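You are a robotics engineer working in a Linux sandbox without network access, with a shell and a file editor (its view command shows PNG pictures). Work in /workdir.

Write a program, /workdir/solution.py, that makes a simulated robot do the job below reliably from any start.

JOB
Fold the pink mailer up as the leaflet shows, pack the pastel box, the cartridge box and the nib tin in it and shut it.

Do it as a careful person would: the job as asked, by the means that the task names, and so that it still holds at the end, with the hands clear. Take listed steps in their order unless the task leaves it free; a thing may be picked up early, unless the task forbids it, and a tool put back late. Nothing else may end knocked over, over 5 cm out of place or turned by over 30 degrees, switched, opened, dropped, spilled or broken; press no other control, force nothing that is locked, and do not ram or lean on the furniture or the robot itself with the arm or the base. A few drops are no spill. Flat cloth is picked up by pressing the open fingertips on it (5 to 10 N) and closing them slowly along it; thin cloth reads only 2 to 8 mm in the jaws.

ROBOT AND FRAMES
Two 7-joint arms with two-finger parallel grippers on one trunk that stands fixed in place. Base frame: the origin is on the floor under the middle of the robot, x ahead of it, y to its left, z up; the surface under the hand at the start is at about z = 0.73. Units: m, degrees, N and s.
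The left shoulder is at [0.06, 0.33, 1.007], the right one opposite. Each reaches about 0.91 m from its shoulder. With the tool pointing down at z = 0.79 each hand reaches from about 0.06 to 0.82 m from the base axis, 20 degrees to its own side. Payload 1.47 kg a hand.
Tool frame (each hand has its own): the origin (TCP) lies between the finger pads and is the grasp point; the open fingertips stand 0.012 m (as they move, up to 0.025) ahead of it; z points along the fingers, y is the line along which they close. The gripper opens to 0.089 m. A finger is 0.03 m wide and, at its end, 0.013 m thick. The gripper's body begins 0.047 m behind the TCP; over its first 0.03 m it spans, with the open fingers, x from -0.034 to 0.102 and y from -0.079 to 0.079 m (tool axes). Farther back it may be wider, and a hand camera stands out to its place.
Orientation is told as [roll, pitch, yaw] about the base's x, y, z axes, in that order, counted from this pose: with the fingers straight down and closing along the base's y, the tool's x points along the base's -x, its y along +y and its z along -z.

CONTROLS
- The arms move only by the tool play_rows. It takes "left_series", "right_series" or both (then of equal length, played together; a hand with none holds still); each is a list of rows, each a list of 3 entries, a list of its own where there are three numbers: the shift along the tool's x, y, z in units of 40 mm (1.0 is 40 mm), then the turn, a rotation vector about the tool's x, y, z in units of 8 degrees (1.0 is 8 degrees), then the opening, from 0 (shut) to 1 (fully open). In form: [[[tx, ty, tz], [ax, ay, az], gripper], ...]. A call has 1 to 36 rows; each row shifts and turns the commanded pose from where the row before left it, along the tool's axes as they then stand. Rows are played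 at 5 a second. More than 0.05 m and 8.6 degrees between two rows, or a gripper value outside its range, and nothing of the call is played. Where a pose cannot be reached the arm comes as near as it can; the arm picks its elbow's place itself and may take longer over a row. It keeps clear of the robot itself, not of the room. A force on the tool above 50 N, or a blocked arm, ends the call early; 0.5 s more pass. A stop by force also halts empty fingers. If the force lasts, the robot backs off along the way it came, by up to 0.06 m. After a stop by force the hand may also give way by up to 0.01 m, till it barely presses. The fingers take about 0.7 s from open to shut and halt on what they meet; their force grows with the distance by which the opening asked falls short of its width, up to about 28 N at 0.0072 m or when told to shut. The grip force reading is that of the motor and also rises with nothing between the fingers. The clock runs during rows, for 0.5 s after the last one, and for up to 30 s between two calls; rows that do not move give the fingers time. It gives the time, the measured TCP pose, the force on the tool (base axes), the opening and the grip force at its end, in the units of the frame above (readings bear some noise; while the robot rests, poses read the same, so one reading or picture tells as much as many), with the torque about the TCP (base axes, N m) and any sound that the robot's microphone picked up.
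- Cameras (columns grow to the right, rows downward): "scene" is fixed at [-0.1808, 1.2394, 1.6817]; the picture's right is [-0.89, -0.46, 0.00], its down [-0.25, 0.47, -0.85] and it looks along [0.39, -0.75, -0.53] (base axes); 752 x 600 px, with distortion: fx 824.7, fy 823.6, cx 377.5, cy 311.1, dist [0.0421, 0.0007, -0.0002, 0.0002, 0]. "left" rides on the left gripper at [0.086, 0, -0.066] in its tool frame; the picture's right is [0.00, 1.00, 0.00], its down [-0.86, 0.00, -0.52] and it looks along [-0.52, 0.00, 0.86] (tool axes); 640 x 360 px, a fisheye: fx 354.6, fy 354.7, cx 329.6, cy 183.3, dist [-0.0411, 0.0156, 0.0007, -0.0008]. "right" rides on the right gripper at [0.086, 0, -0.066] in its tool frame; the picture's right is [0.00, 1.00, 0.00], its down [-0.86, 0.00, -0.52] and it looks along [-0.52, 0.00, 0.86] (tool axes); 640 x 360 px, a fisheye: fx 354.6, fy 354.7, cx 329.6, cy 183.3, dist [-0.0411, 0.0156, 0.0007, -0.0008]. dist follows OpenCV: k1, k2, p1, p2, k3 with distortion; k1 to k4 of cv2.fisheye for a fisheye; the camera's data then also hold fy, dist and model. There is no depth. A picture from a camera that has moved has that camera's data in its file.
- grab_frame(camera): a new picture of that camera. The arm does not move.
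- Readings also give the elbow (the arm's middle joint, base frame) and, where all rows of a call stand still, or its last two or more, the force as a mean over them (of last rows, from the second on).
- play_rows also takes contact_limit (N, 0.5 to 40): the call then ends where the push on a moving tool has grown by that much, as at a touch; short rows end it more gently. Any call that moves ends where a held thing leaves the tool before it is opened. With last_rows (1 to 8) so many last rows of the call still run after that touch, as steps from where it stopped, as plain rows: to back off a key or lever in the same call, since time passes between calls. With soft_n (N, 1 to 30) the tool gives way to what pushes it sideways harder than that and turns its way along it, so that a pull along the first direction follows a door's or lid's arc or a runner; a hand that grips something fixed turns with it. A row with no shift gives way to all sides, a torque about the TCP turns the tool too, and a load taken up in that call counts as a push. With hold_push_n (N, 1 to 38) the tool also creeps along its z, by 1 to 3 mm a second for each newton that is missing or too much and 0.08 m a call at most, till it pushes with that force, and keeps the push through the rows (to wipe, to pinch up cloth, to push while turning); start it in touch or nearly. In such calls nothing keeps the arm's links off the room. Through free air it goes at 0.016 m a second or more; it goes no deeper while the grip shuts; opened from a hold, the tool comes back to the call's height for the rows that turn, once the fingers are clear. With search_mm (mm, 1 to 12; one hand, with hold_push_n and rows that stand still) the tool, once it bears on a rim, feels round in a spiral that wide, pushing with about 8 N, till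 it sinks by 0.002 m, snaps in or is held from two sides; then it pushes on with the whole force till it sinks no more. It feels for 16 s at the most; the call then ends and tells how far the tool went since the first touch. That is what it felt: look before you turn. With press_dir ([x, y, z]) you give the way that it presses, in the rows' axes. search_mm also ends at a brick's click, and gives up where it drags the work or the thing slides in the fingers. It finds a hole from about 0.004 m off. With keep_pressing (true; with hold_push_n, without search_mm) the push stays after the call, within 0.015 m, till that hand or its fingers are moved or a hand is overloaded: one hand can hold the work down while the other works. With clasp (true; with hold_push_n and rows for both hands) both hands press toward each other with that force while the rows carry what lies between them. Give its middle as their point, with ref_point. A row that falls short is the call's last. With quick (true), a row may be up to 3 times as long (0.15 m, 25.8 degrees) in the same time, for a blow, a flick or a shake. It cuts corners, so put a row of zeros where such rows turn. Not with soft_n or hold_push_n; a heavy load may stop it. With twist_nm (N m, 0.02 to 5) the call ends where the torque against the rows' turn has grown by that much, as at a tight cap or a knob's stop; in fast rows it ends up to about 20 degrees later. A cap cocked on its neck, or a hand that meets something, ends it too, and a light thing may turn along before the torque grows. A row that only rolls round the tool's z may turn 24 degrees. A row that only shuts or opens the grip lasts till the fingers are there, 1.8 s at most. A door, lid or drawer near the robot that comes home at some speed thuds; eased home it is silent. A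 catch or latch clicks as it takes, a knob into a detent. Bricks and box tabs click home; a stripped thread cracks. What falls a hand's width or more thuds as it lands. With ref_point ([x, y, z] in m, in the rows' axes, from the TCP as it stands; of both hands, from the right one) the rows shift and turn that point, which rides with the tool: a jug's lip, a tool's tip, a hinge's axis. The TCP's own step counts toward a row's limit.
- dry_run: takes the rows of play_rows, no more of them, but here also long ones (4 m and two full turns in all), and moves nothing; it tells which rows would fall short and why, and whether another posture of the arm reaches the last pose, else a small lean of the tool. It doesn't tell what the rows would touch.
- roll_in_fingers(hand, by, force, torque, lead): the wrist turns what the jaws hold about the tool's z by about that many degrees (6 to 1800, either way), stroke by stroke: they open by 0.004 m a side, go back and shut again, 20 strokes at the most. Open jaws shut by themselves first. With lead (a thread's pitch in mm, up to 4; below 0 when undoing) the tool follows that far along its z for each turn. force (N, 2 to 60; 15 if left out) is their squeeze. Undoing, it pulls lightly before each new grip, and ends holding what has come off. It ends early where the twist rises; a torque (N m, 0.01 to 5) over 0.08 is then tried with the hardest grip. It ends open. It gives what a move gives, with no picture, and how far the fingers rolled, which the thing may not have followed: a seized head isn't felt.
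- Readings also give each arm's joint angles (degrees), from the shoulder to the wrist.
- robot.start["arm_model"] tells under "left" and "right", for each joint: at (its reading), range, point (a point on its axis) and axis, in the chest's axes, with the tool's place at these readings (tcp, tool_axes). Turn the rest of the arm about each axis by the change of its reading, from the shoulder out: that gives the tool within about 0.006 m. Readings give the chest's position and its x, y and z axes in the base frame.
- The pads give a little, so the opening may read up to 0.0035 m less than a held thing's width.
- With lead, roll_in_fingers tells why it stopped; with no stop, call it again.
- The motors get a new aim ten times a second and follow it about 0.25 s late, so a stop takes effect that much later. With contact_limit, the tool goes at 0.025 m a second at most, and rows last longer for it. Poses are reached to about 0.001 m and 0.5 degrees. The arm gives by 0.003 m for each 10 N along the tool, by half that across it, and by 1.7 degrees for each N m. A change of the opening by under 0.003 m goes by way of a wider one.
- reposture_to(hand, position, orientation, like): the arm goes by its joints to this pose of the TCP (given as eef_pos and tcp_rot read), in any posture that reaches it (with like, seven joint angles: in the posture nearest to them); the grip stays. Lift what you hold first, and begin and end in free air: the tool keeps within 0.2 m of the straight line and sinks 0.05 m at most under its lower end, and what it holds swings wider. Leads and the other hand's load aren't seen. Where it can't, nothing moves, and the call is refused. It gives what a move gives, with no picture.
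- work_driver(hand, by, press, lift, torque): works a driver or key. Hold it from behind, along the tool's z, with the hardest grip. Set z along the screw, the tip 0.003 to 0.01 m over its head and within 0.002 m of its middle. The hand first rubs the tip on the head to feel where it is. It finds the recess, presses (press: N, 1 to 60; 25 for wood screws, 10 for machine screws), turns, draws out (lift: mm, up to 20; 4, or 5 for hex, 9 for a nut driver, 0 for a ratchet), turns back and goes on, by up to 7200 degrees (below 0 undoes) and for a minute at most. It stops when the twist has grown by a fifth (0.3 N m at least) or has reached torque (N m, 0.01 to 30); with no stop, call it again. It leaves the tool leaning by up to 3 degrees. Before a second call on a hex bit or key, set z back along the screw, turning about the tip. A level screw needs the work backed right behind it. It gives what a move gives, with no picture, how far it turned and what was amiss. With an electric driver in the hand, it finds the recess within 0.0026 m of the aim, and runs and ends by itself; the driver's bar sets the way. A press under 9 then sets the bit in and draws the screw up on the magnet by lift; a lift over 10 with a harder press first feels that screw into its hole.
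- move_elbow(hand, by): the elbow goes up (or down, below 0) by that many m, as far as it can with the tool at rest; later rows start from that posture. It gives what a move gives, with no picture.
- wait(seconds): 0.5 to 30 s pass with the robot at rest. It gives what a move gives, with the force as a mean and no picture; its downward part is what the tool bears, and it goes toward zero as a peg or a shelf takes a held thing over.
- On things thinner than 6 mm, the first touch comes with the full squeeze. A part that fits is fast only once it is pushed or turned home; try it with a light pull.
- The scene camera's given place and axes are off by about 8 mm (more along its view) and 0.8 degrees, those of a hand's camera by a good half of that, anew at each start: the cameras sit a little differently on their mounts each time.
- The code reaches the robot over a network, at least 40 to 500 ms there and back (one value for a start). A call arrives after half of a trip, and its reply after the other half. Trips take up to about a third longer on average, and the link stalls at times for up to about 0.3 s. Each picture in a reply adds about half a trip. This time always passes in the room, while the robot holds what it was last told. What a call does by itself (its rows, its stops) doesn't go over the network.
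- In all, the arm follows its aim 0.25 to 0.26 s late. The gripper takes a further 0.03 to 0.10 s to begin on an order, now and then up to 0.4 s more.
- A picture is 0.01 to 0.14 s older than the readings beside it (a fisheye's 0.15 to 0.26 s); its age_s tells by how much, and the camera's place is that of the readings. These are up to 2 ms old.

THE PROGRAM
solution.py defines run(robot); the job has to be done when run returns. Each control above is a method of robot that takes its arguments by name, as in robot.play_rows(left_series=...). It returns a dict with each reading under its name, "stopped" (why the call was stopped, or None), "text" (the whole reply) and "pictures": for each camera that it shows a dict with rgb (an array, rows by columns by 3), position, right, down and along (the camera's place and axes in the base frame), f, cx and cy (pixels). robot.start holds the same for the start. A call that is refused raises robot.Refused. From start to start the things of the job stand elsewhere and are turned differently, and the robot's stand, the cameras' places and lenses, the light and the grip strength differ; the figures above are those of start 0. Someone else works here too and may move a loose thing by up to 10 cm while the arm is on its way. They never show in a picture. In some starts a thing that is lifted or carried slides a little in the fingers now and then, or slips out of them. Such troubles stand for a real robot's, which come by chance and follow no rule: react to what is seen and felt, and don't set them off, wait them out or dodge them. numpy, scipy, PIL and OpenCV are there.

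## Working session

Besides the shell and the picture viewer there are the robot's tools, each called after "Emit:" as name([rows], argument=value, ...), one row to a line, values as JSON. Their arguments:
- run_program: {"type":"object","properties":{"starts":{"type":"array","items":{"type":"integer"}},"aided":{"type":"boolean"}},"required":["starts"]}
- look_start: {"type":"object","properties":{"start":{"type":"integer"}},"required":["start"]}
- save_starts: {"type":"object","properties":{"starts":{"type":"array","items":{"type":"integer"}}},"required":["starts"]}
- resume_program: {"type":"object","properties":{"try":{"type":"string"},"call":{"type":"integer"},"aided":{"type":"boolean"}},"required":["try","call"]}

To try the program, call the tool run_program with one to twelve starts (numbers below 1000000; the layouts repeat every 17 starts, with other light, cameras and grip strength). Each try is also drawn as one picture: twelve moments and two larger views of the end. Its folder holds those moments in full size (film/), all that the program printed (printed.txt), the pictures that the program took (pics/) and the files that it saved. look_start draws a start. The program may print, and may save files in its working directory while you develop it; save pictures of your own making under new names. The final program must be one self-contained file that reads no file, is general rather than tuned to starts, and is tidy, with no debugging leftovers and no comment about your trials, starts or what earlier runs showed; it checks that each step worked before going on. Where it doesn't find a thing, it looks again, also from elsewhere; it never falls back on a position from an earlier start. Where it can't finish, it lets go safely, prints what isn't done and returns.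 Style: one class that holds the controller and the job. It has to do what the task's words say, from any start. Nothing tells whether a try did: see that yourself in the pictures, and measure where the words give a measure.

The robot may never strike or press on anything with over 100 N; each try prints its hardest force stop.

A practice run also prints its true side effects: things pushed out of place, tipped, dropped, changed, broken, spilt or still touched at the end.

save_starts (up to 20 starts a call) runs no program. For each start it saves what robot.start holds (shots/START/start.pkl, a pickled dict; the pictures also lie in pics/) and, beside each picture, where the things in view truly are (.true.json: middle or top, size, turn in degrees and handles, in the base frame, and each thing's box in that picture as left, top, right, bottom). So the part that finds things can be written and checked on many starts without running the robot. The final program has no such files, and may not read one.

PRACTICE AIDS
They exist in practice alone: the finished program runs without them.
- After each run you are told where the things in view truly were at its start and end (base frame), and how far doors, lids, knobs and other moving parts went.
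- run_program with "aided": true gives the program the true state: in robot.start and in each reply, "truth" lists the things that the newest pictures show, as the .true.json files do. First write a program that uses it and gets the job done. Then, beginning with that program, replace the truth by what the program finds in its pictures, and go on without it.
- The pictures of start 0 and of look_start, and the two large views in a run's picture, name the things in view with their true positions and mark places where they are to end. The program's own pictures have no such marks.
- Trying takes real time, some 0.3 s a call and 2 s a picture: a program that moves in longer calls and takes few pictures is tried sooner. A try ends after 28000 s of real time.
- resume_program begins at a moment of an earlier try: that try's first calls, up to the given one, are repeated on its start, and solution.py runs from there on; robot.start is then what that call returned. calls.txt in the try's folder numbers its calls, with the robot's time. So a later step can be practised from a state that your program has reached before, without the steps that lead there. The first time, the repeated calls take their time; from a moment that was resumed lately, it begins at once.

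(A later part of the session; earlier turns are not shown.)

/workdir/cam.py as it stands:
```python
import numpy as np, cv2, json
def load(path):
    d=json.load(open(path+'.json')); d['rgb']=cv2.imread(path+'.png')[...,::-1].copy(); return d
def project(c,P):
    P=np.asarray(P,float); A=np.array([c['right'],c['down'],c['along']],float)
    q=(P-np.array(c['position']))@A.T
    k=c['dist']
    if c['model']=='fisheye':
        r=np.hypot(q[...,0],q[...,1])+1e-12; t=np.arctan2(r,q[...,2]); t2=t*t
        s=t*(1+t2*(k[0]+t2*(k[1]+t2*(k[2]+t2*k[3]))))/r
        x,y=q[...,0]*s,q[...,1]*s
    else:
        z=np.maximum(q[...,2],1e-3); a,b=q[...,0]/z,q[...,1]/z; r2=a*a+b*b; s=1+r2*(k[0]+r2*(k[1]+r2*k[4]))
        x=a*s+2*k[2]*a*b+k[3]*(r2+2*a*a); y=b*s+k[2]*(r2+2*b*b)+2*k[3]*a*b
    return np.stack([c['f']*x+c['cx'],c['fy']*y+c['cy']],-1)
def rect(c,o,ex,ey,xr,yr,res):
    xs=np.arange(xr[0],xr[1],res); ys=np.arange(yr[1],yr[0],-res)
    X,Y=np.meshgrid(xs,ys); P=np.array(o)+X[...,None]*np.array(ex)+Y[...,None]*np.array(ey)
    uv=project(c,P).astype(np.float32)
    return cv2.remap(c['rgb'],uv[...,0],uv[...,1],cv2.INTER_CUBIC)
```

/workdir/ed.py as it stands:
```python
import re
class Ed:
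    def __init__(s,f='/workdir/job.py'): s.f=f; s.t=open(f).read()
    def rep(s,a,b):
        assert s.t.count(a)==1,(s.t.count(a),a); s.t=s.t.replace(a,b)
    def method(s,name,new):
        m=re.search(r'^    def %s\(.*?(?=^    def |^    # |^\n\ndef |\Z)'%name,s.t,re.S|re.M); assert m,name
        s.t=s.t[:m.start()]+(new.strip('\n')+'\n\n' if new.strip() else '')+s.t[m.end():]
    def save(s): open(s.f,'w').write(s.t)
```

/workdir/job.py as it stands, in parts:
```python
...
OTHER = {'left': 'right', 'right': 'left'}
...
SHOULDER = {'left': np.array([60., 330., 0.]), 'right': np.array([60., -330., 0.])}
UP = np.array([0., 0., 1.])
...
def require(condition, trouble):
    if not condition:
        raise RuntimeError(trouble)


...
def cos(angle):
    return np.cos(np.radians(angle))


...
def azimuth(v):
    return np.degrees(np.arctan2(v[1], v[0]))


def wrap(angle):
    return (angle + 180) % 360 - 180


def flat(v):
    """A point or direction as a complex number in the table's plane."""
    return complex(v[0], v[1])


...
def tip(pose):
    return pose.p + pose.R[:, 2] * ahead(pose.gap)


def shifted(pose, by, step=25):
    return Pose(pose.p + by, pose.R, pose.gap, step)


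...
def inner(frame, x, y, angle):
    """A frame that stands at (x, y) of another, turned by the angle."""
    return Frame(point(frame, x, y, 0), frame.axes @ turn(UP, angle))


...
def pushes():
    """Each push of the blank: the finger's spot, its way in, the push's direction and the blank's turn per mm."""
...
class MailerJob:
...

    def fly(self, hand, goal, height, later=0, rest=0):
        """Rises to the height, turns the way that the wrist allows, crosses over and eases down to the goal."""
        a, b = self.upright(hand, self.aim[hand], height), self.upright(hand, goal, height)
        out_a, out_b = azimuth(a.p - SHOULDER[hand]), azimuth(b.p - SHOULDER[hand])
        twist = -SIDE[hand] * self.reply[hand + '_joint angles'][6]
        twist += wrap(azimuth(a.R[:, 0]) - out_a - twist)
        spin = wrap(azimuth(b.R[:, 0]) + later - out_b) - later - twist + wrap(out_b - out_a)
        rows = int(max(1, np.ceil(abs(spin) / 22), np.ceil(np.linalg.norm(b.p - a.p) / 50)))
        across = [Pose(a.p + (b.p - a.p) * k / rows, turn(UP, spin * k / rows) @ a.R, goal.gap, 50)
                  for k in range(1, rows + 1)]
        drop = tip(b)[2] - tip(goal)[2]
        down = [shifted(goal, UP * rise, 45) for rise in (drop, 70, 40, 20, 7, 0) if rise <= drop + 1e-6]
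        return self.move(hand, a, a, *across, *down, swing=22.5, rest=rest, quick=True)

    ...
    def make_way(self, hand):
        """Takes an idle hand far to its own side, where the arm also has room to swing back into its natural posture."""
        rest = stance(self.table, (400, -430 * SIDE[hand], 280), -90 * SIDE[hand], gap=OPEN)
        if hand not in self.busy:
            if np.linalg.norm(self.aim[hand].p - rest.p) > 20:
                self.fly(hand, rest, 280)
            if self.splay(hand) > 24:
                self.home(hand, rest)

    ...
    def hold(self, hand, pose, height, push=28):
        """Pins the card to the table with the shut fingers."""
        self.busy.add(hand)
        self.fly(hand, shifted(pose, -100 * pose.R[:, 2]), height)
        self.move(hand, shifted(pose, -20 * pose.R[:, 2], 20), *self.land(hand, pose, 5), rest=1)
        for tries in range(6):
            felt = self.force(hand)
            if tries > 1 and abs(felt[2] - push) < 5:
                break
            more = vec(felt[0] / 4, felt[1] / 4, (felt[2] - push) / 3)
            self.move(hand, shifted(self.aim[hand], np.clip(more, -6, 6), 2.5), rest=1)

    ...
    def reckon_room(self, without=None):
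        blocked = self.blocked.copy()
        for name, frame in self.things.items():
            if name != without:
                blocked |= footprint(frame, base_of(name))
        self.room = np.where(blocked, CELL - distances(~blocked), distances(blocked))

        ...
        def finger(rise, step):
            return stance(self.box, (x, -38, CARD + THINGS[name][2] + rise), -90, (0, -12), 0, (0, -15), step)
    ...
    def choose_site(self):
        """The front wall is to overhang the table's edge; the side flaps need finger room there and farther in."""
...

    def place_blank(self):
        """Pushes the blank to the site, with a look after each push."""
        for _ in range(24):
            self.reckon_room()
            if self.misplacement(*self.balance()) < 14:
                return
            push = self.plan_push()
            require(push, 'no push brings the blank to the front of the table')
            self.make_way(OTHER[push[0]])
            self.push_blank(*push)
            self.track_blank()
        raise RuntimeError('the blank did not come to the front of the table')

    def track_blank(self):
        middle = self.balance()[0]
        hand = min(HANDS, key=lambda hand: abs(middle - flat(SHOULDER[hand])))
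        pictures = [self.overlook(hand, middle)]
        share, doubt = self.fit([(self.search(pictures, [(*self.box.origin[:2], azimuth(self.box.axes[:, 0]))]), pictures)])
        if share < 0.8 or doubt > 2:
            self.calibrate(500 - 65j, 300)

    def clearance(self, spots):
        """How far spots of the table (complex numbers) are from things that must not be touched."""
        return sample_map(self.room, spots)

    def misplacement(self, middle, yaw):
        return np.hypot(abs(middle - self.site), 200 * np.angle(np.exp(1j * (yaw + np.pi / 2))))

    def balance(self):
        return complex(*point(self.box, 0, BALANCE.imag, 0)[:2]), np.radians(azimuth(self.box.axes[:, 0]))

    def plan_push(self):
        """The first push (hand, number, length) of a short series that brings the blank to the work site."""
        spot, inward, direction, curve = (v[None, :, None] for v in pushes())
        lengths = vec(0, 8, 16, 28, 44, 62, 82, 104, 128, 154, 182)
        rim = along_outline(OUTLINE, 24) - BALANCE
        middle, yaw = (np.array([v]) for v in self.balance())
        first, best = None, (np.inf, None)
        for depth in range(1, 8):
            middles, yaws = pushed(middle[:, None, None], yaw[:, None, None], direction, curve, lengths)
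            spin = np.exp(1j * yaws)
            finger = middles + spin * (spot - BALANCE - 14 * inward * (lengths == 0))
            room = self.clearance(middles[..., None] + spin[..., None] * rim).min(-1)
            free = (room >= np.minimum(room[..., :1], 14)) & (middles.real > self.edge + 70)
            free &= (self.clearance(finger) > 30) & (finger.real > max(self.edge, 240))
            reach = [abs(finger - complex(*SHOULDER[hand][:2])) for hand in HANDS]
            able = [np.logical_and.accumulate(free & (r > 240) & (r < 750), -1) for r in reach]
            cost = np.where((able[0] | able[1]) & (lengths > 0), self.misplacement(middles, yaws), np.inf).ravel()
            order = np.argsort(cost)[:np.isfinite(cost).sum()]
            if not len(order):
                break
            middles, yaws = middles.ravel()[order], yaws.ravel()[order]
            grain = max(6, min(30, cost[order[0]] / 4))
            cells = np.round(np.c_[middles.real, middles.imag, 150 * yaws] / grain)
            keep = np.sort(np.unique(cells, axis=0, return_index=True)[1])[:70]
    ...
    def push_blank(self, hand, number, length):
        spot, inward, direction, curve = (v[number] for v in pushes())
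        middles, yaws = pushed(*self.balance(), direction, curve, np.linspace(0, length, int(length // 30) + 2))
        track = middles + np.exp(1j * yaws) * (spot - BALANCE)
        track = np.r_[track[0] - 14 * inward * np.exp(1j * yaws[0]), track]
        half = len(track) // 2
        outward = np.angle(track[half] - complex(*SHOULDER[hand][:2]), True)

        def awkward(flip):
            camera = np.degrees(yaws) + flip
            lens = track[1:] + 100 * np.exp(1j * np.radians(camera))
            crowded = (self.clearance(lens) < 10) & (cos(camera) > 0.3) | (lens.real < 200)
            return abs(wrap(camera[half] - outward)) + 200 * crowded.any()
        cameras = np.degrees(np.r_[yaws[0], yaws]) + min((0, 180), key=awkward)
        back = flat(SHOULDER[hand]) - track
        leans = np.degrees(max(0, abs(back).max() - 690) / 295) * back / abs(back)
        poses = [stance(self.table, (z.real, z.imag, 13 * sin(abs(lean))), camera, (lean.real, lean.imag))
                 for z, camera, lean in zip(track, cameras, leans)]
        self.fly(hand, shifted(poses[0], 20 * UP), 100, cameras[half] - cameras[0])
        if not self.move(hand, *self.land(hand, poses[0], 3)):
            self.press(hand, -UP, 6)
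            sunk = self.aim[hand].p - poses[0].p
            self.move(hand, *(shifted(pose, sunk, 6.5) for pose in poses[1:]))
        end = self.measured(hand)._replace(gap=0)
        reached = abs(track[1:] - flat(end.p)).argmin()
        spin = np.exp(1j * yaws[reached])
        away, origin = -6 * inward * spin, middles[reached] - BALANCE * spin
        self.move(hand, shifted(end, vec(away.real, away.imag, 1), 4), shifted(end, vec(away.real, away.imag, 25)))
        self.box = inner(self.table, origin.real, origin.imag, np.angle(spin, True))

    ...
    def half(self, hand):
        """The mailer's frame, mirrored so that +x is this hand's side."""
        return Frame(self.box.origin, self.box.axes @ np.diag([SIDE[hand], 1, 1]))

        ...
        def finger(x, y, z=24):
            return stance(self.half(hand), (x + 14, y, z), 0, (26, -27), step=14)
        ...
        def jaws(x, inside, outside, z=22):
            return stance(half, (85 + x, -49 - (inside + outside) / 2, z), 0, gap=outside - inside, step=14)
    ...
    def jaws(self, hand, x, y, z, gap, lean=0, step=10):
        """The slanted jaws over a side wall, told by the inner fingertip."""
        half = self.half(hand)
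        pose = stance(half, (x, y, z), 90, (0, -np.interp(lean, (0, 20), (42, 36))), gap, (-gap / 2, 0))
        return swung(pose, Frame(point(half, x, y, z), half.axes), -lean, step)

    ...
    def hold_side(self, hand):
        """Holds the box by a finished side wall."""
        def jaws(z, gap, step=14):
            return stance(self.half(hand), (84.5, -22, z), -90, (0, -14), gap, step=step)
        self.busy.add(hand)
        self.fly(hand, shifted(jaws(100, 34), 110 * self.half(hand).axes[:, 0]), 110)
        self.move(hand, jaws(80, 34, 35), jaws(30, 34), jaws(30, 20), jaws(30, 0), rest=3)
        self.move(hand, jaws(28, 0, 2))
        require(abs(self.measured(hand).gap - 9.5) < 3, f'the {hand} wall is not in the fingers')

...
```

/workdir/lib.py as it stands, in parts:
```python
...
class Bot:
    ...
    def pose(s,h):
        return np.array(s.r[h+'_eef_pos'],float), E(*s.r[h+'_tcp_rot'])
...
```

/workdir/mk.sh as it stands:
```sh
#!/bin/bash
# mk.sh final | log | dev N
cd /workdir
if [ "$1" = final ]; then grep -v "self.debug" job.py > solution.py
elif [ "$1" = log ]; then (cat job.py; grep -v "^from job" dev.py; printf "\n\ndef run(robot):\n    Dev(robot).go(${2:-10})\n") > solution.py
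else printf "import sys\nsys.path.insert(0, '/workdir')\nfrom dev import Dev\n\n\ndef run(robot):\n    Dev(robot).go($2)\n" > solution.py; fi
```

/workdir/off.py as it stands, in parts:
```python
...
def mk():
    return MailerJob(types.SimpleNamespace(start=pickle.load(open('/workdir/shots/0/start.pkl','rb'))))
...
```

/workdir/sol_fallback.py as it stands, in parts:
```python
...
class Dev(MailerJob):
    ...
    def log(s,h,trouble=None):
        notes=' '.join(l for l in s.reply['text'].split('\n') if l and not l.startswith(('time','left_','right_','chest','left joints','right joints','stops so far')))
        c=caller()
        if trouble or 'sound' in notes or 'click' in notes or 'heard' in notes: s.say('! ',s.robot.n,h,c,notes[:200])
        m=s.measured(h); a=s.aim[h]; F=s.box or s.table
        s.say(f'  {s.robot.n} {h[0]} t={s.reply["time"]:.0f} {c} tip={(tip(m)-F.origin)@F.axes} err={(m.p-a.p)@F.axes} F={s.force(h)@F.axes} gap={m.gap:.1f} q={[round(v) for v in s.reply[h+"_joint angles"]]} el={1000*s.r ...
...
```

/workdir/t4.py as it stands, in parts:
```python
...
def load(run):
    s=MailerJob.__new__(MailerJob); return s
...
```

```bash
cd /workdir && python3 - <<'EOF'
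import re,glob
for f in sorted(glob.glob('/workdir/runs/159_start*/log.txt')):
    last={}; prev={}; pre=[]; post=[]
    for l in open(f):
        m=re.match(r'  (\d+) ([lr]) t=\d+ (\S+) .* q=\[([^]]*)\]',l)
        if m:
            q=[int(v) for v in m[4].split(',')]
            prev[m[2]]=last.get(m[2]); last[m[2]]=(m[1],re.sub(':[0-9]+','',m[3]),q)
        m=re.match(r'SEE (\d+) ([lr]) (\S+)',l)
        if m and 'calibrate' not in m[3] and prev.get(m[2]):
            a,b=prev[m[2]],last[m[2]]
            if abs(a[2][4])>60: pre.append((a[0],a[1],a[2][2],a[2][4],a[2][5]))
            if abs(b[2][4])>70 or abs(b[2][2])>50: post.append((b[0],b[1],b[2][2],b[2][4],b[2][5]))
    print(f[-16:-8],'PRE',pre,'POST',post)
EOF
```

```text
start302 PRE [('176', 'fold_back_ear<fold_ears', 30, 104, 18)] POST [('200', 'fly<fold_ears', 52, 7, 59), ('212', 'fly<fold_side', 52, 4, 58), ('226', 'fly<fold_side', 51, 4, 58)]
start303 PRE [('149', 'fold_back_ear<fold_ears', 30, 99, 20)] POST []
start304 PRE [('173', 'fold_back_ear<fold_ears', 34, 113, 12)] POST []
start305 PRE [] POST []
start306 PRE [] POST [('169', 'fly<fold_ears', 67, 26, 63), ('177', 'fly<fold_ears', 65, 25, 62), ('183', 'fly<fold_ears', 120, -20, 60), ('188', 'fly<fold_ears', 68, -21, 63)]
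start307 PRE [('156', 'fold_back_ear<fold_ears', 26, 90, 26)] POST []
start308 PRE [] POST []
start309 PRE [('222', 'fold_back_ear<fold_ears', 30, 103, 18)] POST []
start310 PRE [('147', 'fold_back_ear<fold_ears', 28, 109, 16), ('169', 'fold_back_ear<fold_ears', 18, 136, 7), ('174', 'fold_front_ear<fold_ears', 54, 133, -52), ('181', 'fly<square_back', 50, 137, -84), ('182', 'fly<fold_side', 50, 137, -84), ('200', 'raise_side<fold_side', 50, 149, -60), ('201', 'fly<fold_side', 46, 160, -67), ('203', 'fly<fold_side', 48, 162, -75)] POST [('170', 'fly<fold_ears', 61, 155, -66), ('175', 'fly<fold_ears', 67, 135, -82), ('182', 'fly<fold_side', 50, 137, -84), ('184', 'fly<fold_side', 50, 136, -83), ('201', 'fly<fold_side', 46, 160, -67), ('203', 'fly<fold_side', 48, 162, -75), ('205', 'fly<fold_side', 74, 176, -77)]
start311 PRE [] POST []
start312 PRE [('159', 'fold_back_ear<fold_ears', 36, 110, 14)] POST []
start313 PRE [] POST []
```

```bash
cd /workdir && python3 - <<'EOF'
from ed import *
e=Ed()
e.rep("""    def fly(self, hand, goal, height, later=0, rest=0):
""","""    def glide(self, hand, goal, height, rest=0):
""")
e.rep("wrap(azimuth(b.R[:, 0]) + later - out_b) - later - twist","wrap(azimuth(b.R[:, 0]) - out_b) - twist")
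e.method('splay','''    def fly(self, hand, goal, height, rest=0):
        """Glides to the goal; where the arm's posture keeps it from there, does so again from the natural one."""
        trouble = self.glide(hand, goal, height, rest)
        if trouble == 'out of reach' and self.splay(hand) > 60 and hand not in self.load:
            self.make_way(hand)
            trouble = self.glide(hand, goal, height, rest)
        return trouble

    def splay(self, hand):
        """How far upper arm or forearm have rolled from the natural posture; far from it, joints run out of range."""
        joints = self.reply[hand + '_joint angles']
        return max(abs(joints[2]), 0.55 * abs(joints[4]))
''')
e.rep("                self.fly(hand, rest, 280)\n","                self.glide(hand, rest, 280)\n")
e.rep("""        self.busy.add(hand)
        self.fly(hand, shifted(pose, -100 * pose.R[:, 2]), height)
""","""        self.fly(hand, shifted(pose, -100 * pose.R[:, 2]), height)
        self.busy.add(hand)
""")
e.rep("""        self.busy.add(hand)
        self.fly(hand, shifted(jaws(100, 34), 110 * self.half(hand).axes[:, 0]), 110)
""","""        self.fly(hand, shifted(jaws(100, 34), 110 * self.half(hand).axes[:, 0]), 110)
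        self.busy.add(hand)
""")
e.method('place_blank','''    def place_blank(self):
        """Pushes the blank to the site, with a look after each push; a spot where a push did nothing is left out."""
        futile = []
        for _ in range(24):
            self.reckon_room()
            middle, yaw = self.balance()
            if self.misplacement(middle, yaw) < 14:
                return
            push = self.plan_push(futile)
            require(push, 'no push brings the blank to the front of the table')
            self.make_way(OTHER[push[0]])
            self.push_blank(*push)
            self.track_blank()
            futile = futile + [pushes()[0][push[1]]] if abs(self.balance()[0] - middle) < 2 else []
        raise RuntimeError('the blank did not come to the front of the table')
''')
e.rep("def plan_push(self):","def plan_push(self, futile):")
e.rep("""            free &= (self.clearance(finger) > 30) & (finger.real > max(self.edge, 240))
""","""            free &= (self.clearance(finger) > 30) & (finger.real > max(self.edge, 240))
            free &= ~np.isin(spot, futile) | (depth > 1)
""")
e.rep("""        half = len(track) // 2
        outward = np.angle(track[half] - complex(*SHOULDER[hand][:2]), True)

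        def awkward(flip):
            camera = np.degrees(yaws) + flip
            lens = track[1:] + 100 * np.exp(1j * np.radians(camera))
            crowded = (self.clearance(lens) < 10) & (cos(camera) > 0.3) | (lens.real < 200)
            return abs(wrap(camera[half] - outward)) + 200 * crowded.any()
        cameras = np.degrees(np.r_[yaws[0], yaws]) + min((0, 180), key=awkward)
        back = flat(SHOULDER[hand]) - track
""","""        back = flat(SHOULDER[hand]) - track
        outward, along = np.angle(-back, True), np.degrees(np.r_[yaws[0], yaws])

        def awkward(camera):
            lens = track + 100 * np.exp(1j * np.radians(camera))
            crowded = (self.clearance(lens) < 10) & (cos(camera) > 0.3) | (lens.real < 200)
            return np.median(abs(wrap(camera - outward))) + 200 * crowded[1:].any()
        twists = min(along, along + 180, key=awkward) - outward
        cameras = outward + np.clip(twists - twists[0] + wrap(twists[0]), -160, 160)
""")
e.rep("self.fly(hand, shifted(poses[0], 20 * UP), 100, cameras[half] - cameras[0])","self.fly(hand, shifted(poses[0], 20 * UP), 100)")
e.save()
EOF
sed -i 's/complex(\*SHOULDER\[hand\]\[:2\])/flat(SHOULDER[hand])/; s/complex(\*point(self.box, 0, BALANCE.imag, 0)\[:2\])/flat(point(self.box, 0, BALANCE.imag, 0))/' job.py
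grep -n "self.fly(.*, [0-9]*, [a-z0-9]" job.py | grep -v "rest=" | grep -v "), [0-9]*)" | head; grep -n "def " dev.py; grep -A4 "def plan_push\|def fly" dev.py; sed -n '/def push_blank/,/# Folding/p' job.py; cat off.py; ls v | head -3; ls t*.py | tr '\n' ' '
```

```text
6:def plain(v):
10:def pack_state(v):
13:def unpack_state(v):
16:def pl(b): return np.r_[b.origin[:2],azimuth(b.axes[:,0])]
17:def ab(k): return ''.join(w[0] for w in k.split()) if 'wing' not in k else k[0]+'wi'
18:def tidy(T): return {t['name'].replace('pink mailer ','').replace('lid wing','wing').replace('tuck flap','tuck'):t for t in T}
19:def true_box(t):
32:def caller():
39:    def __init__(s,robot): s.r=robot; s.n=0; s.start=robot.start; s.Refused=robot.Refused; s.last=None
40:    def __getattr__(s,k):
41:        def call(**kw):
46:    def __init__(s,robot):
57:    def key(s): return np.r_[s.reply['time'],[1000*v for h in HANDS for v in s.reply[h+'_eef_pos']]]
58:    def say(s,*a): print(*a,file=open('log.txt','a'))
59:    def mark(s,tag):
63:    def log(s,h,trouble=None):
69:    def send(s,h,path,**kw):
78:    def home(s,h,p): super().home(h,p); s.log(h,s.reply['stopped'])
79:    def picture(s,h):
83:    def peek(s,tag,cams=('scene',)):
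91:    def fit(s,sittings,*a,**kw):
97:    def locate(s,h,*a,**kw):
107:    def set_down(s,h,frame,size,grip,*a):
114:    def find_thing(s,pictures,name,*a):
118:    def push_blank(s,*a):
120:    def go(s,until=99):
    def push_blank(self, hand, number, length):
        spot, inward, direction, curve = (v[number] for v in pushes())
        middles, yaws = pushed(*self.balance(), direction, curve, np.linspace(0, length, int(length // 30) + 2))
        track = middles + np.exp(1j * yaws) * (spot - BALANCE)
        track = np.r_[track[0] - 14 * inward * np.exp(1j * yaws[0]), track]
        back = flat(SHOULDER[hand]) - track
        outward, along = np.angle(-back, True), np.degrees(np.r_[yaws[0], yaws])

        def awkward(camera):
            lens = track + 100 * np.exp(1j * np.radians(camera))
            crowded = (self.clearance(lens) < 10) & (cos(camera) > 0.3) | (lens.real < 200)
            return np.median(abs(wrap(camera - outward))) + 200 * crowded[1:].any()
        twists = min(along, along + 180, key=awkward) - outward
        cameras = outward + np.clip(twists - twists[0] + wrap(twists[0]), -160, 160)
        leans = np.degrees(max(0, abs(back).max() - 690) / 295) * back / abs(back)
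        poses = [stance(self.table, (z.real, z.imag, 13 * sin(abs(lean))), camera, (lean.real, lean.imag))
                 for z, camera, lean in zip(track, cameras, leans)]
        self.fly(hand, shifted(poses[0], 20 * UP), 100)
        if not self.move(hand, *self.land(hand, poses[0], 3)):
            self.press(hand, -UP, 6)
            sunk = self.aim[hand].p - poses[0].p
            self.move(hand, *(shifted(pose, sunk, 6.5) for pose in poses[1:]))
        end = self.measured(hand)._replace(gap=0)
        reached = abs(track[1:] - flat(end.p)).argmin()
        spin = np.exp(1j * yaws[reached])
        away, origin = -6 * inward * spin, middles[reached] - BALANCE * spin
        self.move(hand, shifted(end, vec(away.real, away.imag, 1), 4), shifted(end, vec(away.real, away.imag, 25)))
        self.box = inner(self.table, origin.real, origin.imag, np.angle(spin, True))

    # Folding
import glob,json,pickle,time,types
from job import *
import cam
np.set_printoptions(precision=1,suppress=True,linewidth=200)
def mk():
    return MailerJob(types.SimpleNamespace(start=pickle.load(open('/workdir/shots/0/start.pkl','rb'))))
def pic(s,f): f=f[:-4] if f.endswith('.png') else f; return s.develop(f.split('_')[-1],cam.load(f))
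def pl(b): return np.r_[b.origin[:2],azimuth(b.axes[:,0])]
def draw(s,p,f,box=None,folds=None):
    im=cv2.imread(f).copy(); fr=panel_frames(box or s.box,s.folds if folds is None else folds); K=2
    im=cv2.resize(im,None,fx=K,fy=K,interpolation=cv2.INTER_CUBIC)
    px=mark_pixels(p,s.mount[p.hand],fr)[0]
    for q in px: cv2.circle(im,tuple(np.int32((q+.5)*K*4-2)),3,(255,255,0),-1,16,2)
    m,n,o=match_edges(p,s.mount[p.hand],fr,8)
    for q,k,nn in zip(o,m,n): cv2.circle(im,tuple(np.int32((q+.5)*K*4-2)),6,(0,255,0) if abs((q-px[k])@nn)<2 else (0,0,255),-1,16,2)
    return im
def picmap(run):
    F=sorted(f for f in glob.glob(run+'/pics/*.png') if '/000_' not in f)
    N=[int(l.split()[0]) for l in open(run+'/calls.txt') if 'grab_frame' in l]
    return dict(zip(N,F))
a.png
b.png
geo.png
t0.py t1.py t10.py t11.py t12.py t13.py t14.py t15.py t16.py t17.py t18.py t19.py t2.py t20.py t21.py t22.py t23.py t24.py t3.py t4.py t5.py t6.py t7.py t8.py t9.py 
```

```bash
cd /workdir && cp job.py job_v19.py && cat > t25.py <<'EOF'
from off import *
import time
s=mk(); s.blocked,b,s.edge=pickle.load(open('v/sv_2_0.pkl','rb')); s.box=inner(s.table,564.9,-100.8,159.4)
s.choose_site(); s.reckon_room()
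p=s.plan_push([]); print(p); print(s.plan_push([pushes()[0][p[1]]]))
s.fly=lambda h,g,*a,**k: print('fly',h,tip(g),azimuth(g.R[:,0]))
s.move=lambda h,*p,**k: print('move',[(round(azimuth(q.R[:,0]))) for q in p])
s.press=lambda *a:0
s.push_blank('right',69,128.)
EOF
python3 t25.py; ./mk.sh log; python3 -c "import ast;ast.parse(open('solution.py').read())"
```

```text
('right', 69, np.float64(128.0))
('right', 13, np.float64(154.0))
fly right [ 714.1 -226.8  751. ] 159.333631521984
move [159, 159, 159]
move [159, 176, -177, -171, -164, -158]
move [-180, -180]
```

Emit:
run_program(starts=[314,315,316,317,318,319,320,321,322,323,324,325])

```text
start 314: the program ran to its end; ended at 866 s after 358 calls; force stops 0; side effects: none; picture: runs/160_start314/film.png
truly, at the start (base frame, m): pink mailer middle [0.353, -0.044, 0.731], turned -135.0 degrees; pastel box middle [0.279, 0.113, 0.739], turned 153.0 degrees; pink mailer inside top [0.356, -0.047, 0.733], turned -135.0 degrees; cartridge box middle [0.433, 0.189, 0.738], turned 19.0 degrees; nib tin middle [0.573, 0.104, 0.738], turned 36.0 degrees; teal art marker cap middle [0.42, 0.339, 0.74], turned 82.0 degrees; pink mailer lid middle [0.46, -0.151, 0.731], turned to -0.0 degrees (shut 90.0, open 0.0); pink mailer back wall middle [0.407, -0.098, 0.731], turned to -0.0 degrees (shut 90.0, open 0.0); yellow art marker cap middle [0.329, 0.335, 0.74], turned 102.0 degrees; orange art marker cap middle [0.436, 0.391, 0.74], turned 89.0 degrees; pink mailer left lid wing middle [0.529, -0.083, 0.731], turned to 0.0 degrees (shut 90.0, open 0.0); pink mailer tuck flap middle [0.51, -0.201, 0.731], turned to -0.0 degrees (shut 90.0, open 0.0); pink mailer left back ear middle [0.481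, -0.022, 0.731], turned to 0.0 degrees (shut 90.0, open 0.0); pink mailer right lid wing middle [0.392, -0.22, 0.731], turned to 0.0 degrees (shut 90.0, open 0.0); pink mailer left front ear middle [0.375, 0.084, 0.731], turned to -0.0 degrees (shut 90.0, open 0.0); pink mailer left inner wall middle [0.478, 0.081, 0.731], turned to -0.0 degrees (shut 90.0, open 0.0)
truly, at the end (base frame, m): pink mailer middle [0.496, -0.024, 0.731], turned -91.0 degrees; pastel box middle [0.494, -0.026, 0.742], turned 179.0 degrees; pink mailer inside top [0.5, -0.024, 0.733], turned -91.0 degrees; cartridge box middle [0.488, -0.072, 0.741], turned -1.0 degrees; nib tin middle [0.486, 0.021, 0.741], turned 179.0 degrees; pink mailer lid middle [0.496, -0.024, 0.784], turned to 91.4 degrees (shut 90.0, open 0.0); pink mailer left wall top middle [0.497, 0.061, 0.787], turned to 80.0 degrees (shut 90.0, open 0.0); pink mailer front wall middle [0.446, -0.023, 0.759], turned to 89.0 degrees (shut 90.0, open 0.0); pink mailer tuck flap middle [0.449, -0.023, 0.758], turned to 88.1 degrees (shut 90.0, open 0.0); pink mailer left lid wing middle [0.498, 0.052, 0.764], turned to 93.4 degrees (shut 90.0, open 0.0); pink mailer left front ear middle [0.468, 0.062, 0.758], turned to 89.4 degrees (shut 90.0, open 0.0); pink mailer left inner wall middle [0.497, 0.058, 0.761], turned to 99.2 degrees (shut 90.0, open 0.0); pink mailer left outer wall middle [0.497, 0.065, 0.759], turned to 89.6 degrees (shut 90.0, open 0.0); pink mailer right wall top middle [0.495, -0.109, 0.787], turned to 83.1 degrees (shut 90.0, open 0.0); pink mailer back wall middle [0.544, -0.024, 0.759], turned to 91.4 degrees (shut 90.0, open 0.0); pink mailer right lid wing middle [0.496, -0.1, 0.764], turned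 to 93.7 degrees (shut 90.0, open 0.0)
truly, parts that move: pink mailer lid turns from 90 (shut) to 0 (open) degrees: -0 at the start, -5.4 to 91.4 on the way, 91.4 at the end; pink mailer back wall turns from 90 (shut) to 0 (open) degrees: -0 at the start, -0.2 to 92.8 on the way, 91.4 at the end; pink mailer left lid wing turns from 90 (shut) to 0 (open) degrees: 0 at the start, 0 to 172 on the way, 93.4 at the end; pink mailer tuck flap turns from 90 (shut) to 0 (open) degrees: -0 at the start, -0 to 111.6 on the way, 88.1 at the end; pink mailer left back ear turns from 90 (shut) to 0 (open) degrees: 0 at the start, -37.7 to 148 on the way, 89.4 at the end; pink mailer right lid wing turns from 90 (shut) to 0 (open) degrees: 0 at the start, 0 to 172 on the way, 93.7 at the end; pink mailer left front ear turns from 90 (shut) to 0 (open) degrees: -0 at the start, -35 to 172 on the way, 89.4 at the end; pink mailer left inner wall turns from 90 (shut) to 0 (open) degrees: -0 at the start, -0 to 123.1 on the way, 99.2 at the end
DONE 10

start 315: the program ran to its end; ended at 960 s after 395 calls; force stops 0; side effects: none; picture: runs/160_start315/film.png
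truly, at the start (base frame, m): pink mailer middle [0.509, -0.264, 0.731], turned -62.0 degrees; pastel box middle [0.487, 0.055, 0.739], turned -98.0 degrees; pink mailer inside top [0.513, -0.262, 0.733], turned -62.0 degrees; cartridge box middle [0.724, 0.031, 0.738], turned -136.0 degrees; nib tin middle [0.567, 0.03, 0.738], turned -178.0 degrees; pink mailer right front ear middle [0.492, -0.393, 0.731], turned to -0.0 degrees (shut 90.0, open 0.0); pink mailer right outer wall middle [0.563, -0.367, 0.731], turned to -0.0 degrees (shut 90.0, open 0.0); pink mailer right wall top middle [0.578, -0.394, 0.731], turned to -0.0 degrees (shut 90.0, open 0.0); pink mailer front wall middle [0.442, -0.3, 0.731], turned to 0.0 degrees (shut 90.0, open 0.0); pink mailer right inner wall middle [0.592, -0.421, 0.731], turned to -0.0 degrees (shut 90.0, open 0.0); pink mailer right back ear middle [0.625, -0.323, 0.731], turned to 0.0 degrees (shut 90.0, open 0.0); pink mailer back wall middle [0.577, -0.228, 0.731], turned to -0.0 degrees (shut 90.0, open 0.0); album spacer middle [0.514, -0.595, 0.747], turned -90.0 degrees; album spacer middle [0.47, -0.595, 0.747], turned -90.0 degrees; pink mailer left front ear middle [0.393, -0.206, 0.731], turned to -0.0 degrees (shut 90.0, open 0.0); yellow art marker cap middle [0.428, 0.136, 0.74], turned 102.0 degrees
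truly, at the end (base frame, m): pink mailer middle [0.491, -0.139, 0.731], turned -95.0 degrees; pink mailer lid middle [0.494, -0.139, 0.784], turned to 93.5 degrees (shut 90.0, open 0.0); pink mailer right wall top middle [0.483, -0.224, 0.787], turned to 80.5 degrees (shut 90.0, open 0.0); pink mailer front wall middle [0.443, -0.134, 0.759], turned to 91.4 degrees (shut 90.0, open 0.0); pink mailer tuck flap middle [0.446, -0.135, 0.758], turned to 85.8 degrees (shut 90.0, open 0.0); pink mailer right lid wing middle [0.487, -0.215, 0.765], turned to 93.8 degrees (shut 90.0, open 0.0); pink mailer right inner wall middle [0.484, -0.22, 0.761], turned to 98.6 degrees (shut 90.0, open 0.0); pink mailer right outer wall middle [0.483, -0.227, 0.759], turned to 89.6 degrees (shut 90.0, open 0.0); pink mailer left wall top middle [0.499, -0.054, 0.787], turned to 79.7 degrees (shut 90.0, open 0.0); pink mailer back wall middle [0.54, -0.143, 0.759], turned to 89.0 degrees (shut 90.0, open 0.0); pink mailer left lid wing middle [0.501, -0.064, 0.765], turned to 93.9 degrees (shut 90.0, open 0.0); pink mailer left inner wall middle [0.499, -0.058, 0.761], turned to 99.5 degrees (shut 90.0, open 0.0); pink mailer left outer wall middle [0.499, -0.051, 0.759], turned to 89.6 degrees (shut 90.0, open 0.0); yellow art marker cap middle [0.428, 0.136, 0.74], turned 102.0 degrees; teal art marker cap middle [0.52, 0.139, 0.74], turned 82.0 degrees; blue art marker cap middle [0.407, 0.186, 0.74], turned 102.0 degrees
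truly, parts that move: pink mailer right front ear turns from 90 (shut) to 0 (open) degrees: -0 at the start, -27.9 to 172 on the way, 89.4 at the end; pink mailer right outer wall turns from 90 (shut) to 0 (open) degrees: -0 at the start, -0 to 90.5 on the way, 89.6 at the end; pink mailer right wall top turns from 90 (shut) to 0 (open) degrees: -0 at the start, -0 to 84.5 on the way, 80.5 at the end; pink mailer front wall turns from 90 (shut) to 0 (open) degrees: 0 at the start, -0.1 to 146.6 on the way, 91.4 at the end; pink mailer right inner wall turns from 90 (shut) to 0 (open) degrees: -0 at the start, -0 to 123.4 on the way, 98.6 at the end; pink mailer right back ear turns from 90 (shut) to 0 (open) degrees: 0 at the start, -38.6 to 146.9 on the way, 89.4 at the end; pink mailer back wall turns from 90 (shut) to 0 (open) degrees: -0 at the start, -0 to 92.8 on the way, 89 at the end; pink mailer left front ear turns from 90 (shut) to 0 (open) degrees: -0 at the start, -27.9 to 170.8 on the way, 89.4 at the end
DONE 10

start 316: the program ran to its end; ended at 879 s after 389 calls; force stops 1, the hardest at 50 N; side effects: none; picture: runs/160_start316/film.png
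truly, at the start (base frame, m): pink mailer middle [0.561, -0.242, 0.731], turned -81.0 degrees; pastel box middle [0.435, -0.066, 0.739], turned 110.0 degrees; pink mailer inside top [0.565, -0.242, 0.733], turned -81.0 degrees; cartridge box middle [0.487, 0.033, 0.738], turned 105.0 degrees; nib tin middle [0.597, 0.026, 0.738], turned 0.0 degrees; yellow art marker cap middle [0.479, 0.135, 0.74], turned 102.0 degrees; blue art marker cap middle [0.457, 0.186, 0.74], turned 102.0 degrees; teal art marker cap middle [0.57, 0.139, 0.74], turned 82.0 degrees; red art marker cap middle [0.467, 0.247, 0.74], turned 87.0 degrees; pink mailer right front ear middle [0.504, -0.359, 0.731], turned to -0.0 degrees (shut 90.0, open 0.0); orange art marker cap middle [0.586, 0.191, 0.74], turned 89.0 degrees; pink art marker cap middle [0.456, 0.292, 0.74], turned 103.0 degrees; pink mailer right outer wall middle [0.58, -0.357, 0.731], turned to -0.0 degrees (shut 90.0, open 0.0); pink mailer right wall top middle [0.585, -0.387, 0.731], turned to -0.0 degrees (shut 90.0, open 0.0); purple art marker cap middle [0.58, 0.242, 0.74], turned 98.0 degrees; pink mailer right inner wall middle [0.589, -0.417, 0.731], turned to -0.0 degrees (shut 90.0, open 0.0)
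truly, at the end (base frame, m): pink mailer middle [0.492, -0.131, 0.731], turned -90.0 degrees; pink mailer lid middle [0.492, -0.131, 0.784], turned to 91.4 degrees (shut 90.0, open 0.0); pink mailer right wall top middle [0.492, -0.216, 0.787], turned to 79.1 degrees (shut 90.0, open 0.0); pink mailer front wall middle [0.443, -0.131, 0.759], turned to 88.7 degrees (shut 90.0, open 0.0); pink mailer tuck flap middle [0.446, -0.131, 0.758], turned to 88.1 degrees (shut 90.0, open 0.0); pink mailer right lid wing middle [0.493, -0.206, 0.764], turned to 93.6 degrees (shut 90.0, open 0.0); pink mailer right inner wall middle [0.492, -0.212, 0.761], turned to 100.0 degrees (shut 90.0, open 0.0); pink mailer right outer wall middle [0.492, -0.219, 0.759], turned to 89.6 degrees (shut 90.0, open 0.0); pink mailer left wall top middle [0.492, -0.046, 0.787], turned to 81.2 degrees (shut 90.0, open 0.0); pink mailer back wall middle [0.54, -0.131, 0.759], turned to 91.4 degrees (shut 90.0, open 0.0); pink mailer left lid wing middle [0.493, -0.055, 0.764], turned to 93.0 degrees (shut 90.0, open 0.0); pink mailer left inner wall middle [0.492, -0.049, 0.761], turned to 98.0 degrees (shut 90.0, open 0.0); pink mailer left outer wall middle [0.493, -0.042, 0.759], turned to 89.6 degrees (shut 90.0, open 0.0); yellow art marker cap middle [0.479, 0.135, 0.74], turned 102.0 degrees; blue art marker cap middle [0.457, 0.186, 0.74], turned 102.0 degrees; teal art marker cap middle [0.57, 0.139, 0.74], turned 82.0 degrees
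truly, parts that move: pink mailer right front ear turns from 90 (shut) to 0 (open) degrees: -0 at the start, -29.7 to 171 on the way, 89.4 at the end; pink mailer right outer wall turns from 90 (shut) to 0 (open) degrees: -0 at the start, -0 to 90.5 on the way, 89.6 at the end; pink mailer right wall top turns from 90 (shut) to 0 (open) degrees: -0 at the start, -0 to 82.4 on the way, 79.1 at the end; pink mailer right inner wall turns from 90 (shut) to 0 (open) degrees: -0 at the start, -0.1 to 122.7 on the way, 100 at the end; pink mailer front wall turns from 90 (shut) to 0 (open) degrees: 0 at the start, 0 to 147.2 on the way, 88.7 at the end; pink mailer left front ear turns from 90 (shut) to 0 (open) degrees: -0 at the start, -29.7 to 170.9 on the way, 89.4 at the end; pink mailer left outer wall turns from 90 (shut) to 0 (open) degrees: -0 at the start, -12.5 to 90.5 on the way, 89.6 at the end; pink mailer left wall top turns from 90 (shut) to 0 (open) degrees: -0 at the start, -0.3 to 84.1 on the way, 81.2 at the end
DONE 10

start 317: the program ran to its end; ended at 1016 s after 392 calls; force stops 0; side effects: none; picture: runs/160_start317/film.png
truly, at the start (base frame, m): pink mailer middle [0.565, -0.285, 0.731], turned -150.0 degrees; pastel box middle [0.51, 0.045, 0.739], turned -164.0 degrees; pink mailer inside top [0.567, -0.288, 0.733], turned -150.0 degrees; cartridge box middle [0.517, -0.088, 0.738], turned -128.0 degrees; nib tin middle [0.68, 0.137, 0.738], turned 74.0 degrees; pink mailer right front ear middle [0.435, -0.274, 0.731], turned to -0.0 degrees (shut 90.0, open 0.0); yellow art marker cap middle [0.478, 0.186, 0.74], turned 102.0 degrees; pink mailer right wall top middle [0.438, -0.359, 0.731], turned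 to -0.0 degrees (shut 90.0, open 0.0); pink mailer right outer wall middle [0.465, -0.343, 0.731], turned to -0.0 degrees (shut 90.0, open 0.0); pink mailer right inner wall middle [0.412, -0.374, 0.731], turned to -0.0 degrees (shut 90.0, open 0.0); blue art marker cap middle [0.457, 0.236, 0.74], turned 102.0 degrees; pink mailer front wall middle [0.526, -0.219, 0.731], turned to 0.0 degrees (shut 90.0, open 0.0); teal art marker cap middle [0.57, 0.189, 0.74], turned 82.0 degrees; pink mailer right back ear middle [0.511, -0.403, 0.731], turned to 0.0 degrees (shut 90.0, open 0.0); red art marker cap middle [0.467, 0.297, 0.74], turned 87.0 degrees; orange art marker cap middle [0.586, 0.241, 0.74], turned 89.0 degrees
truly, at the end (base frame, m): pink mailer middle [0.473, -0.092, 0.731], turned -86.0 degrees; pastel box middle [0.472, -0.095, 0.742], turned -177.0 degrees; pink mailer inside top [0.477, -0.092, 0.733], turned -86.0 degrees; cartridge box middle [0.468, -0.141, 0.741], turned -177.0 degrees; nib tin middle [0.459, -0.05, 0.741], turned 4.0 degrees; pink mailer lid middle [0.473, -0.092, 0.784], turned to 91.4 degrees (shut 90.0, open 0.0); pink mailer left wall top middle [0.467, -0.007, 0.787], turned to 80.5 degrees (shut 90.0, open 0.0); pink mailer front wall middle [0.424, -0.096, 0.759], turned to 88.2 degrees (shut 90.0, open 0.0); pink mailer tuck flap middle [0.427, -0.095, 0.758], turned to 88.1 degrees (shut 90.0, open 0.0); pink mailer left lid wing middle [0.469, -0.017, 0.764], turned to 94.1 degrees (shut 90.0, open 0.0); pink mailer left front ear middle [0.439, -0.009, 0.758], turned to 89.4 degrees (shut 90.0, open 0.0); pink mailer left inner wall middle [0.467, -0.011, 0.761], turned to 98.6 degrees (shut 90.0, open 0.0);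 pink mailer left outer wall middle [0.467, -0.004, 0.759], turned to 89.6 degrees (shut 90.0, open 0.0); pink mailer right wall top middle [0.479, -0.177, 0.787], turned to 83.3 degrees (shut 90.0, open 0.0); pink mailer back wall middle [0.521, -0.089, 0.759], turned to 91.4 degrees (shut 90.0, open 0.0); pink mailer right lid wing middle [0.48, -0.167, 0.764], turned to 95.0 degrees (shut 90.0, open 0.0)
truly, parts that move: pink mailer right front ear turns from 90 (shut) to 0 (open) degrees: -0 at the start, -27.9 to 172 on the way, 89.4 at the end; pink mailer right wall top turns from 90 (shut) to 0 (open) degrees: -0 at the start, -0 to 86.2 on the way, 83.3 at the end; pink mailer right outer wall turns from 90 (shut) to 0 (open) degrees: -0 at the start, -0 to 90.5 on the way, 89.5 at the end; pink mailer right inner wall turns from 90 (shut) to 0 (open) degrees: -0 at the start, -0 to 122.7 on the way, 95.8 at the end; pink mailer front wall turns from 90 (shut) to 0 (open) degrees: 0 at the start, 0 to 146.8 on the way, 88.2 at the end; pink mailer right back ear turns from 90 (shut) to 0 (open) degrees: 0 at the start, -38.6 to 147 on the way, 89.4 at the end; pink mailer right lid wing turns from 90 (shut) to 0 (open) degrees: 0 at the start, 0 to 172 on the way, 95 at the end; pink mailer left front ear turns from 90 (shut) to 0 (open) degrees: -0 at the start, -27.9 to 172 on the way, 89.4 at the end
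DONE 10

start 318: the program ran to its end; ended at 920 s after 361 calls; force stops 0; side effects: none; picture: runs/160_start318/film.png
truly, at the start (base frame, m): pink mailer middle [0.452, -0.256, 0.731], turned -102.0 degrees; pastel box middle [0.571, 0.018, 0.739], turned -85.0 degrees; pink mailer inside top [0.456, -0.257, 0.733], turned -102.0 degrees; cartridge box middle [0.664, -0.066, 0.738], turned 124.0 degrees; nib tin middle [0.645, 0.115, 0.738], turned -45.0 degrees; yellow art marker cap middle [0.428, 0.136, 0.74], turned 102.0 degrees; teal art marker cap middle [0.52, 0.139, 0.74], turned 82.0 degrees; blue art marker cap middle [0.407, 0.186, 0.74], turned 102.0 degrees; orange art marker cap middle [0.536, 0.191, 0.74], turned 89.0 degrees; red art marker cap middle [0.417, 0.247, 0.74], turned 87.0 degrees; purple art marker cap middle [0.53, 0.242, 0.74], turned 98.0 degrees; pink art marker cap middle [0.406, 0.292, 0.74], turned 103.0 degrees; pink mailer left inner wall middle [0.489, -0.083, 0.731], turned to -0.0 degrees (shut 90.0, open 0.0); pink mailer front wall middle [0.377, -0.24, 0.731], turned to 0.0 degrees (shut 90.0, open 0.0); green art marker cap middle [0.529, 0.296, 0.74], turned 80.0 degrees; pink mailer right front ear middle [0.356, -0.344, 0.731], turned to -0.0 degrees (shut 90.0, open 0.0)
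truly, at the end (base frame, m): pink mailer middle [0.492, -0.13, 0.731], turned -91.0 degrees; pink mailer lid middle [0.492, -0.13, 0.784], turned to 91.4 degrees (shut 90.0, open 0.0); pink mailer right wall top middle [0.491, -0.215, 0.787], turned to 82.1 degrees (shut 90.0, open 0.0); pink mailer front wall middle [0.441, -0.129, 0.759], turned to 87.5 degrees (shut 90.0, open 0.0); pink mailer tuck flap middle [0.445, -0.129, 0.758], turned to 88.1 degrees (shut 90.0, open 0.0); pink mailer right lid wing middle [0.492, -0.205, 0.764], turned to 94.3 degrees (shut 90.0, open 0.0); pink mailer right front ear middle [0.462, -0.215, 0.758], turned to 89.4 degrees (shut 90.0, open 0.0); pink mailer right inner wall middle [0.491, -0.211, 0.761], turned to 97.1 degrees (shut 90.0, open 0.0); pink mailer right outer wall middle [0.491, -0.218, 0.759], turned to 89.5 degrees (shut 90.0, open 0.0); pink mailer left wall top middle [0.493, -0.045, 0.787], turned to 79.1 degrees (shut 90.0, open 0.0); pink mailer back wall middle [0.54, -0.13, 0.759], turned to 91.4 degrees (shut 90.0, open 0.0); pink mailer left lid wing middle [0.493, -0.054, 0.764], turned to 94.4 degrees (shut 90.0, open 0.0); pink mailer left inner wall middle [0.493, -0.048, 0.761], turned to 100.0 degrees (shut 90.0, open 0.0); pink mailer left front ear middle [0.464, -0.044, 0.758], turned to 89.5 degrees (shut 90.0, open 0.0); pink mailer left outer wall middle [0.493, -0.041, 0.759], turned to 89.6 degrees (shut 90.0, open 0.0); yellow art marker cap middle [0.428, 0.136, 0.74], turned 102.0 degrees
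truly, parts that move: pink mailer left inner wall turns from 90 (shut) to 0 (open) degrees: -0 at the start, -0 to 122.9 on the way, 100 at the end; pink mailer front wall turns from 90 (shut) to 0 (open) degrees: 0 at the start, -0.1 to 146.9 on the way, 87.5 at the end; pink mailer right front ear turns from 90 (shut) to 0 (open) degrees: -0 at the start, -27.9 to 170.5 on the way, 89.4 at the end; pink mailer left front ear turns from 90 (shut) to 0 (open) degrees: -0 at the start, -27.9 to 171.2 on the way, 89.5 at the end; pink mailer right outer wall turns from 90 (shut) to 0 (open) degrees: -0 at the start, -0 to 90.5 on the way, 89.5 at the end; pink mailer left outer wall turns from 90 (shut) to 0 (open) degrees: -0 at the start, -13.2 to 90.5 on the way, 89.6 at the end; pink mailer back wall turns from 90 (shut) to 0 (open) degrees: -0 at the start, -0 to 92.8 on the way, 91.4 at the end; pink mailer right inner wall turns from 90 (shut) to 0 (open) degrees: -0 at the start, -0 to 122.9 on the way, 97.1 at the end
DONE 10

start 319: the program ran to its end; ended at 923 s after 395 calls; force stops 0; side effects: none; picture: runs/160_start319/film.png
truly, at the start (base frame, m): pink mailer middle [0.56, -0.286, 0.731], turned -166.0 degrees; pastel box middle [0.414, -0.02, 0.739], turned -45.0 degrees; pink mailer inside top [0.561, -0.289, 0.733], turned -166.0 degrees; cartridge box middle [0.725, 0.021, 0.738], turned -134.0 degrees; nib tin middle [0.526, 0.037, 0.738], turned -84.0 degrees; pink mailer right outer wall middle [0.448, -0.313, 0.731], turned to -0.0 degrees (shut 90.0, open 0.0); pink mailer right back ear middle [0.475, -0.384, 0.731], turned to 0.0 degrees (shut 90.0, open 0.0); pink mailer right wall top middle [0.418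, -0.321, 0.731], turned to -0.0 degrees (shut 90.0, open 0.0); pink mailer back wall middle [0.579, -0.36, 0.731], turned to -0.0 degrees (shut 90.0, open 0.0); pink mailer right front ear middle [0.439, -0.238, 0.731], turned to -0.0 degrees (shut 90.0, open 0.0); pink mailer right inner wall middle [0.389, -0.328, 0.731], turned to -0.0 degrees (shut 90.0, open 0.0); pink mailer front wall middle [0.542, -0.212, 0.731], turned to 0.0 degrees (shut 90.0, open 0.0); pink mailer right lid wing middle [0.503, -0.456, 0.731], turned to 0.0 degrees (shut 90.0, open 0.0); pink mailer lid middle [0.597, -0.433, 0.731], turned to -0.0 degrees (shut 90.0, open 0.0); yellow art marker cap middle [0.428, 0.186, 0.74], turned 102.0 degrees; teal art marker cap middle [0.52, 0.189, 0.74], turned 82.0 degrees
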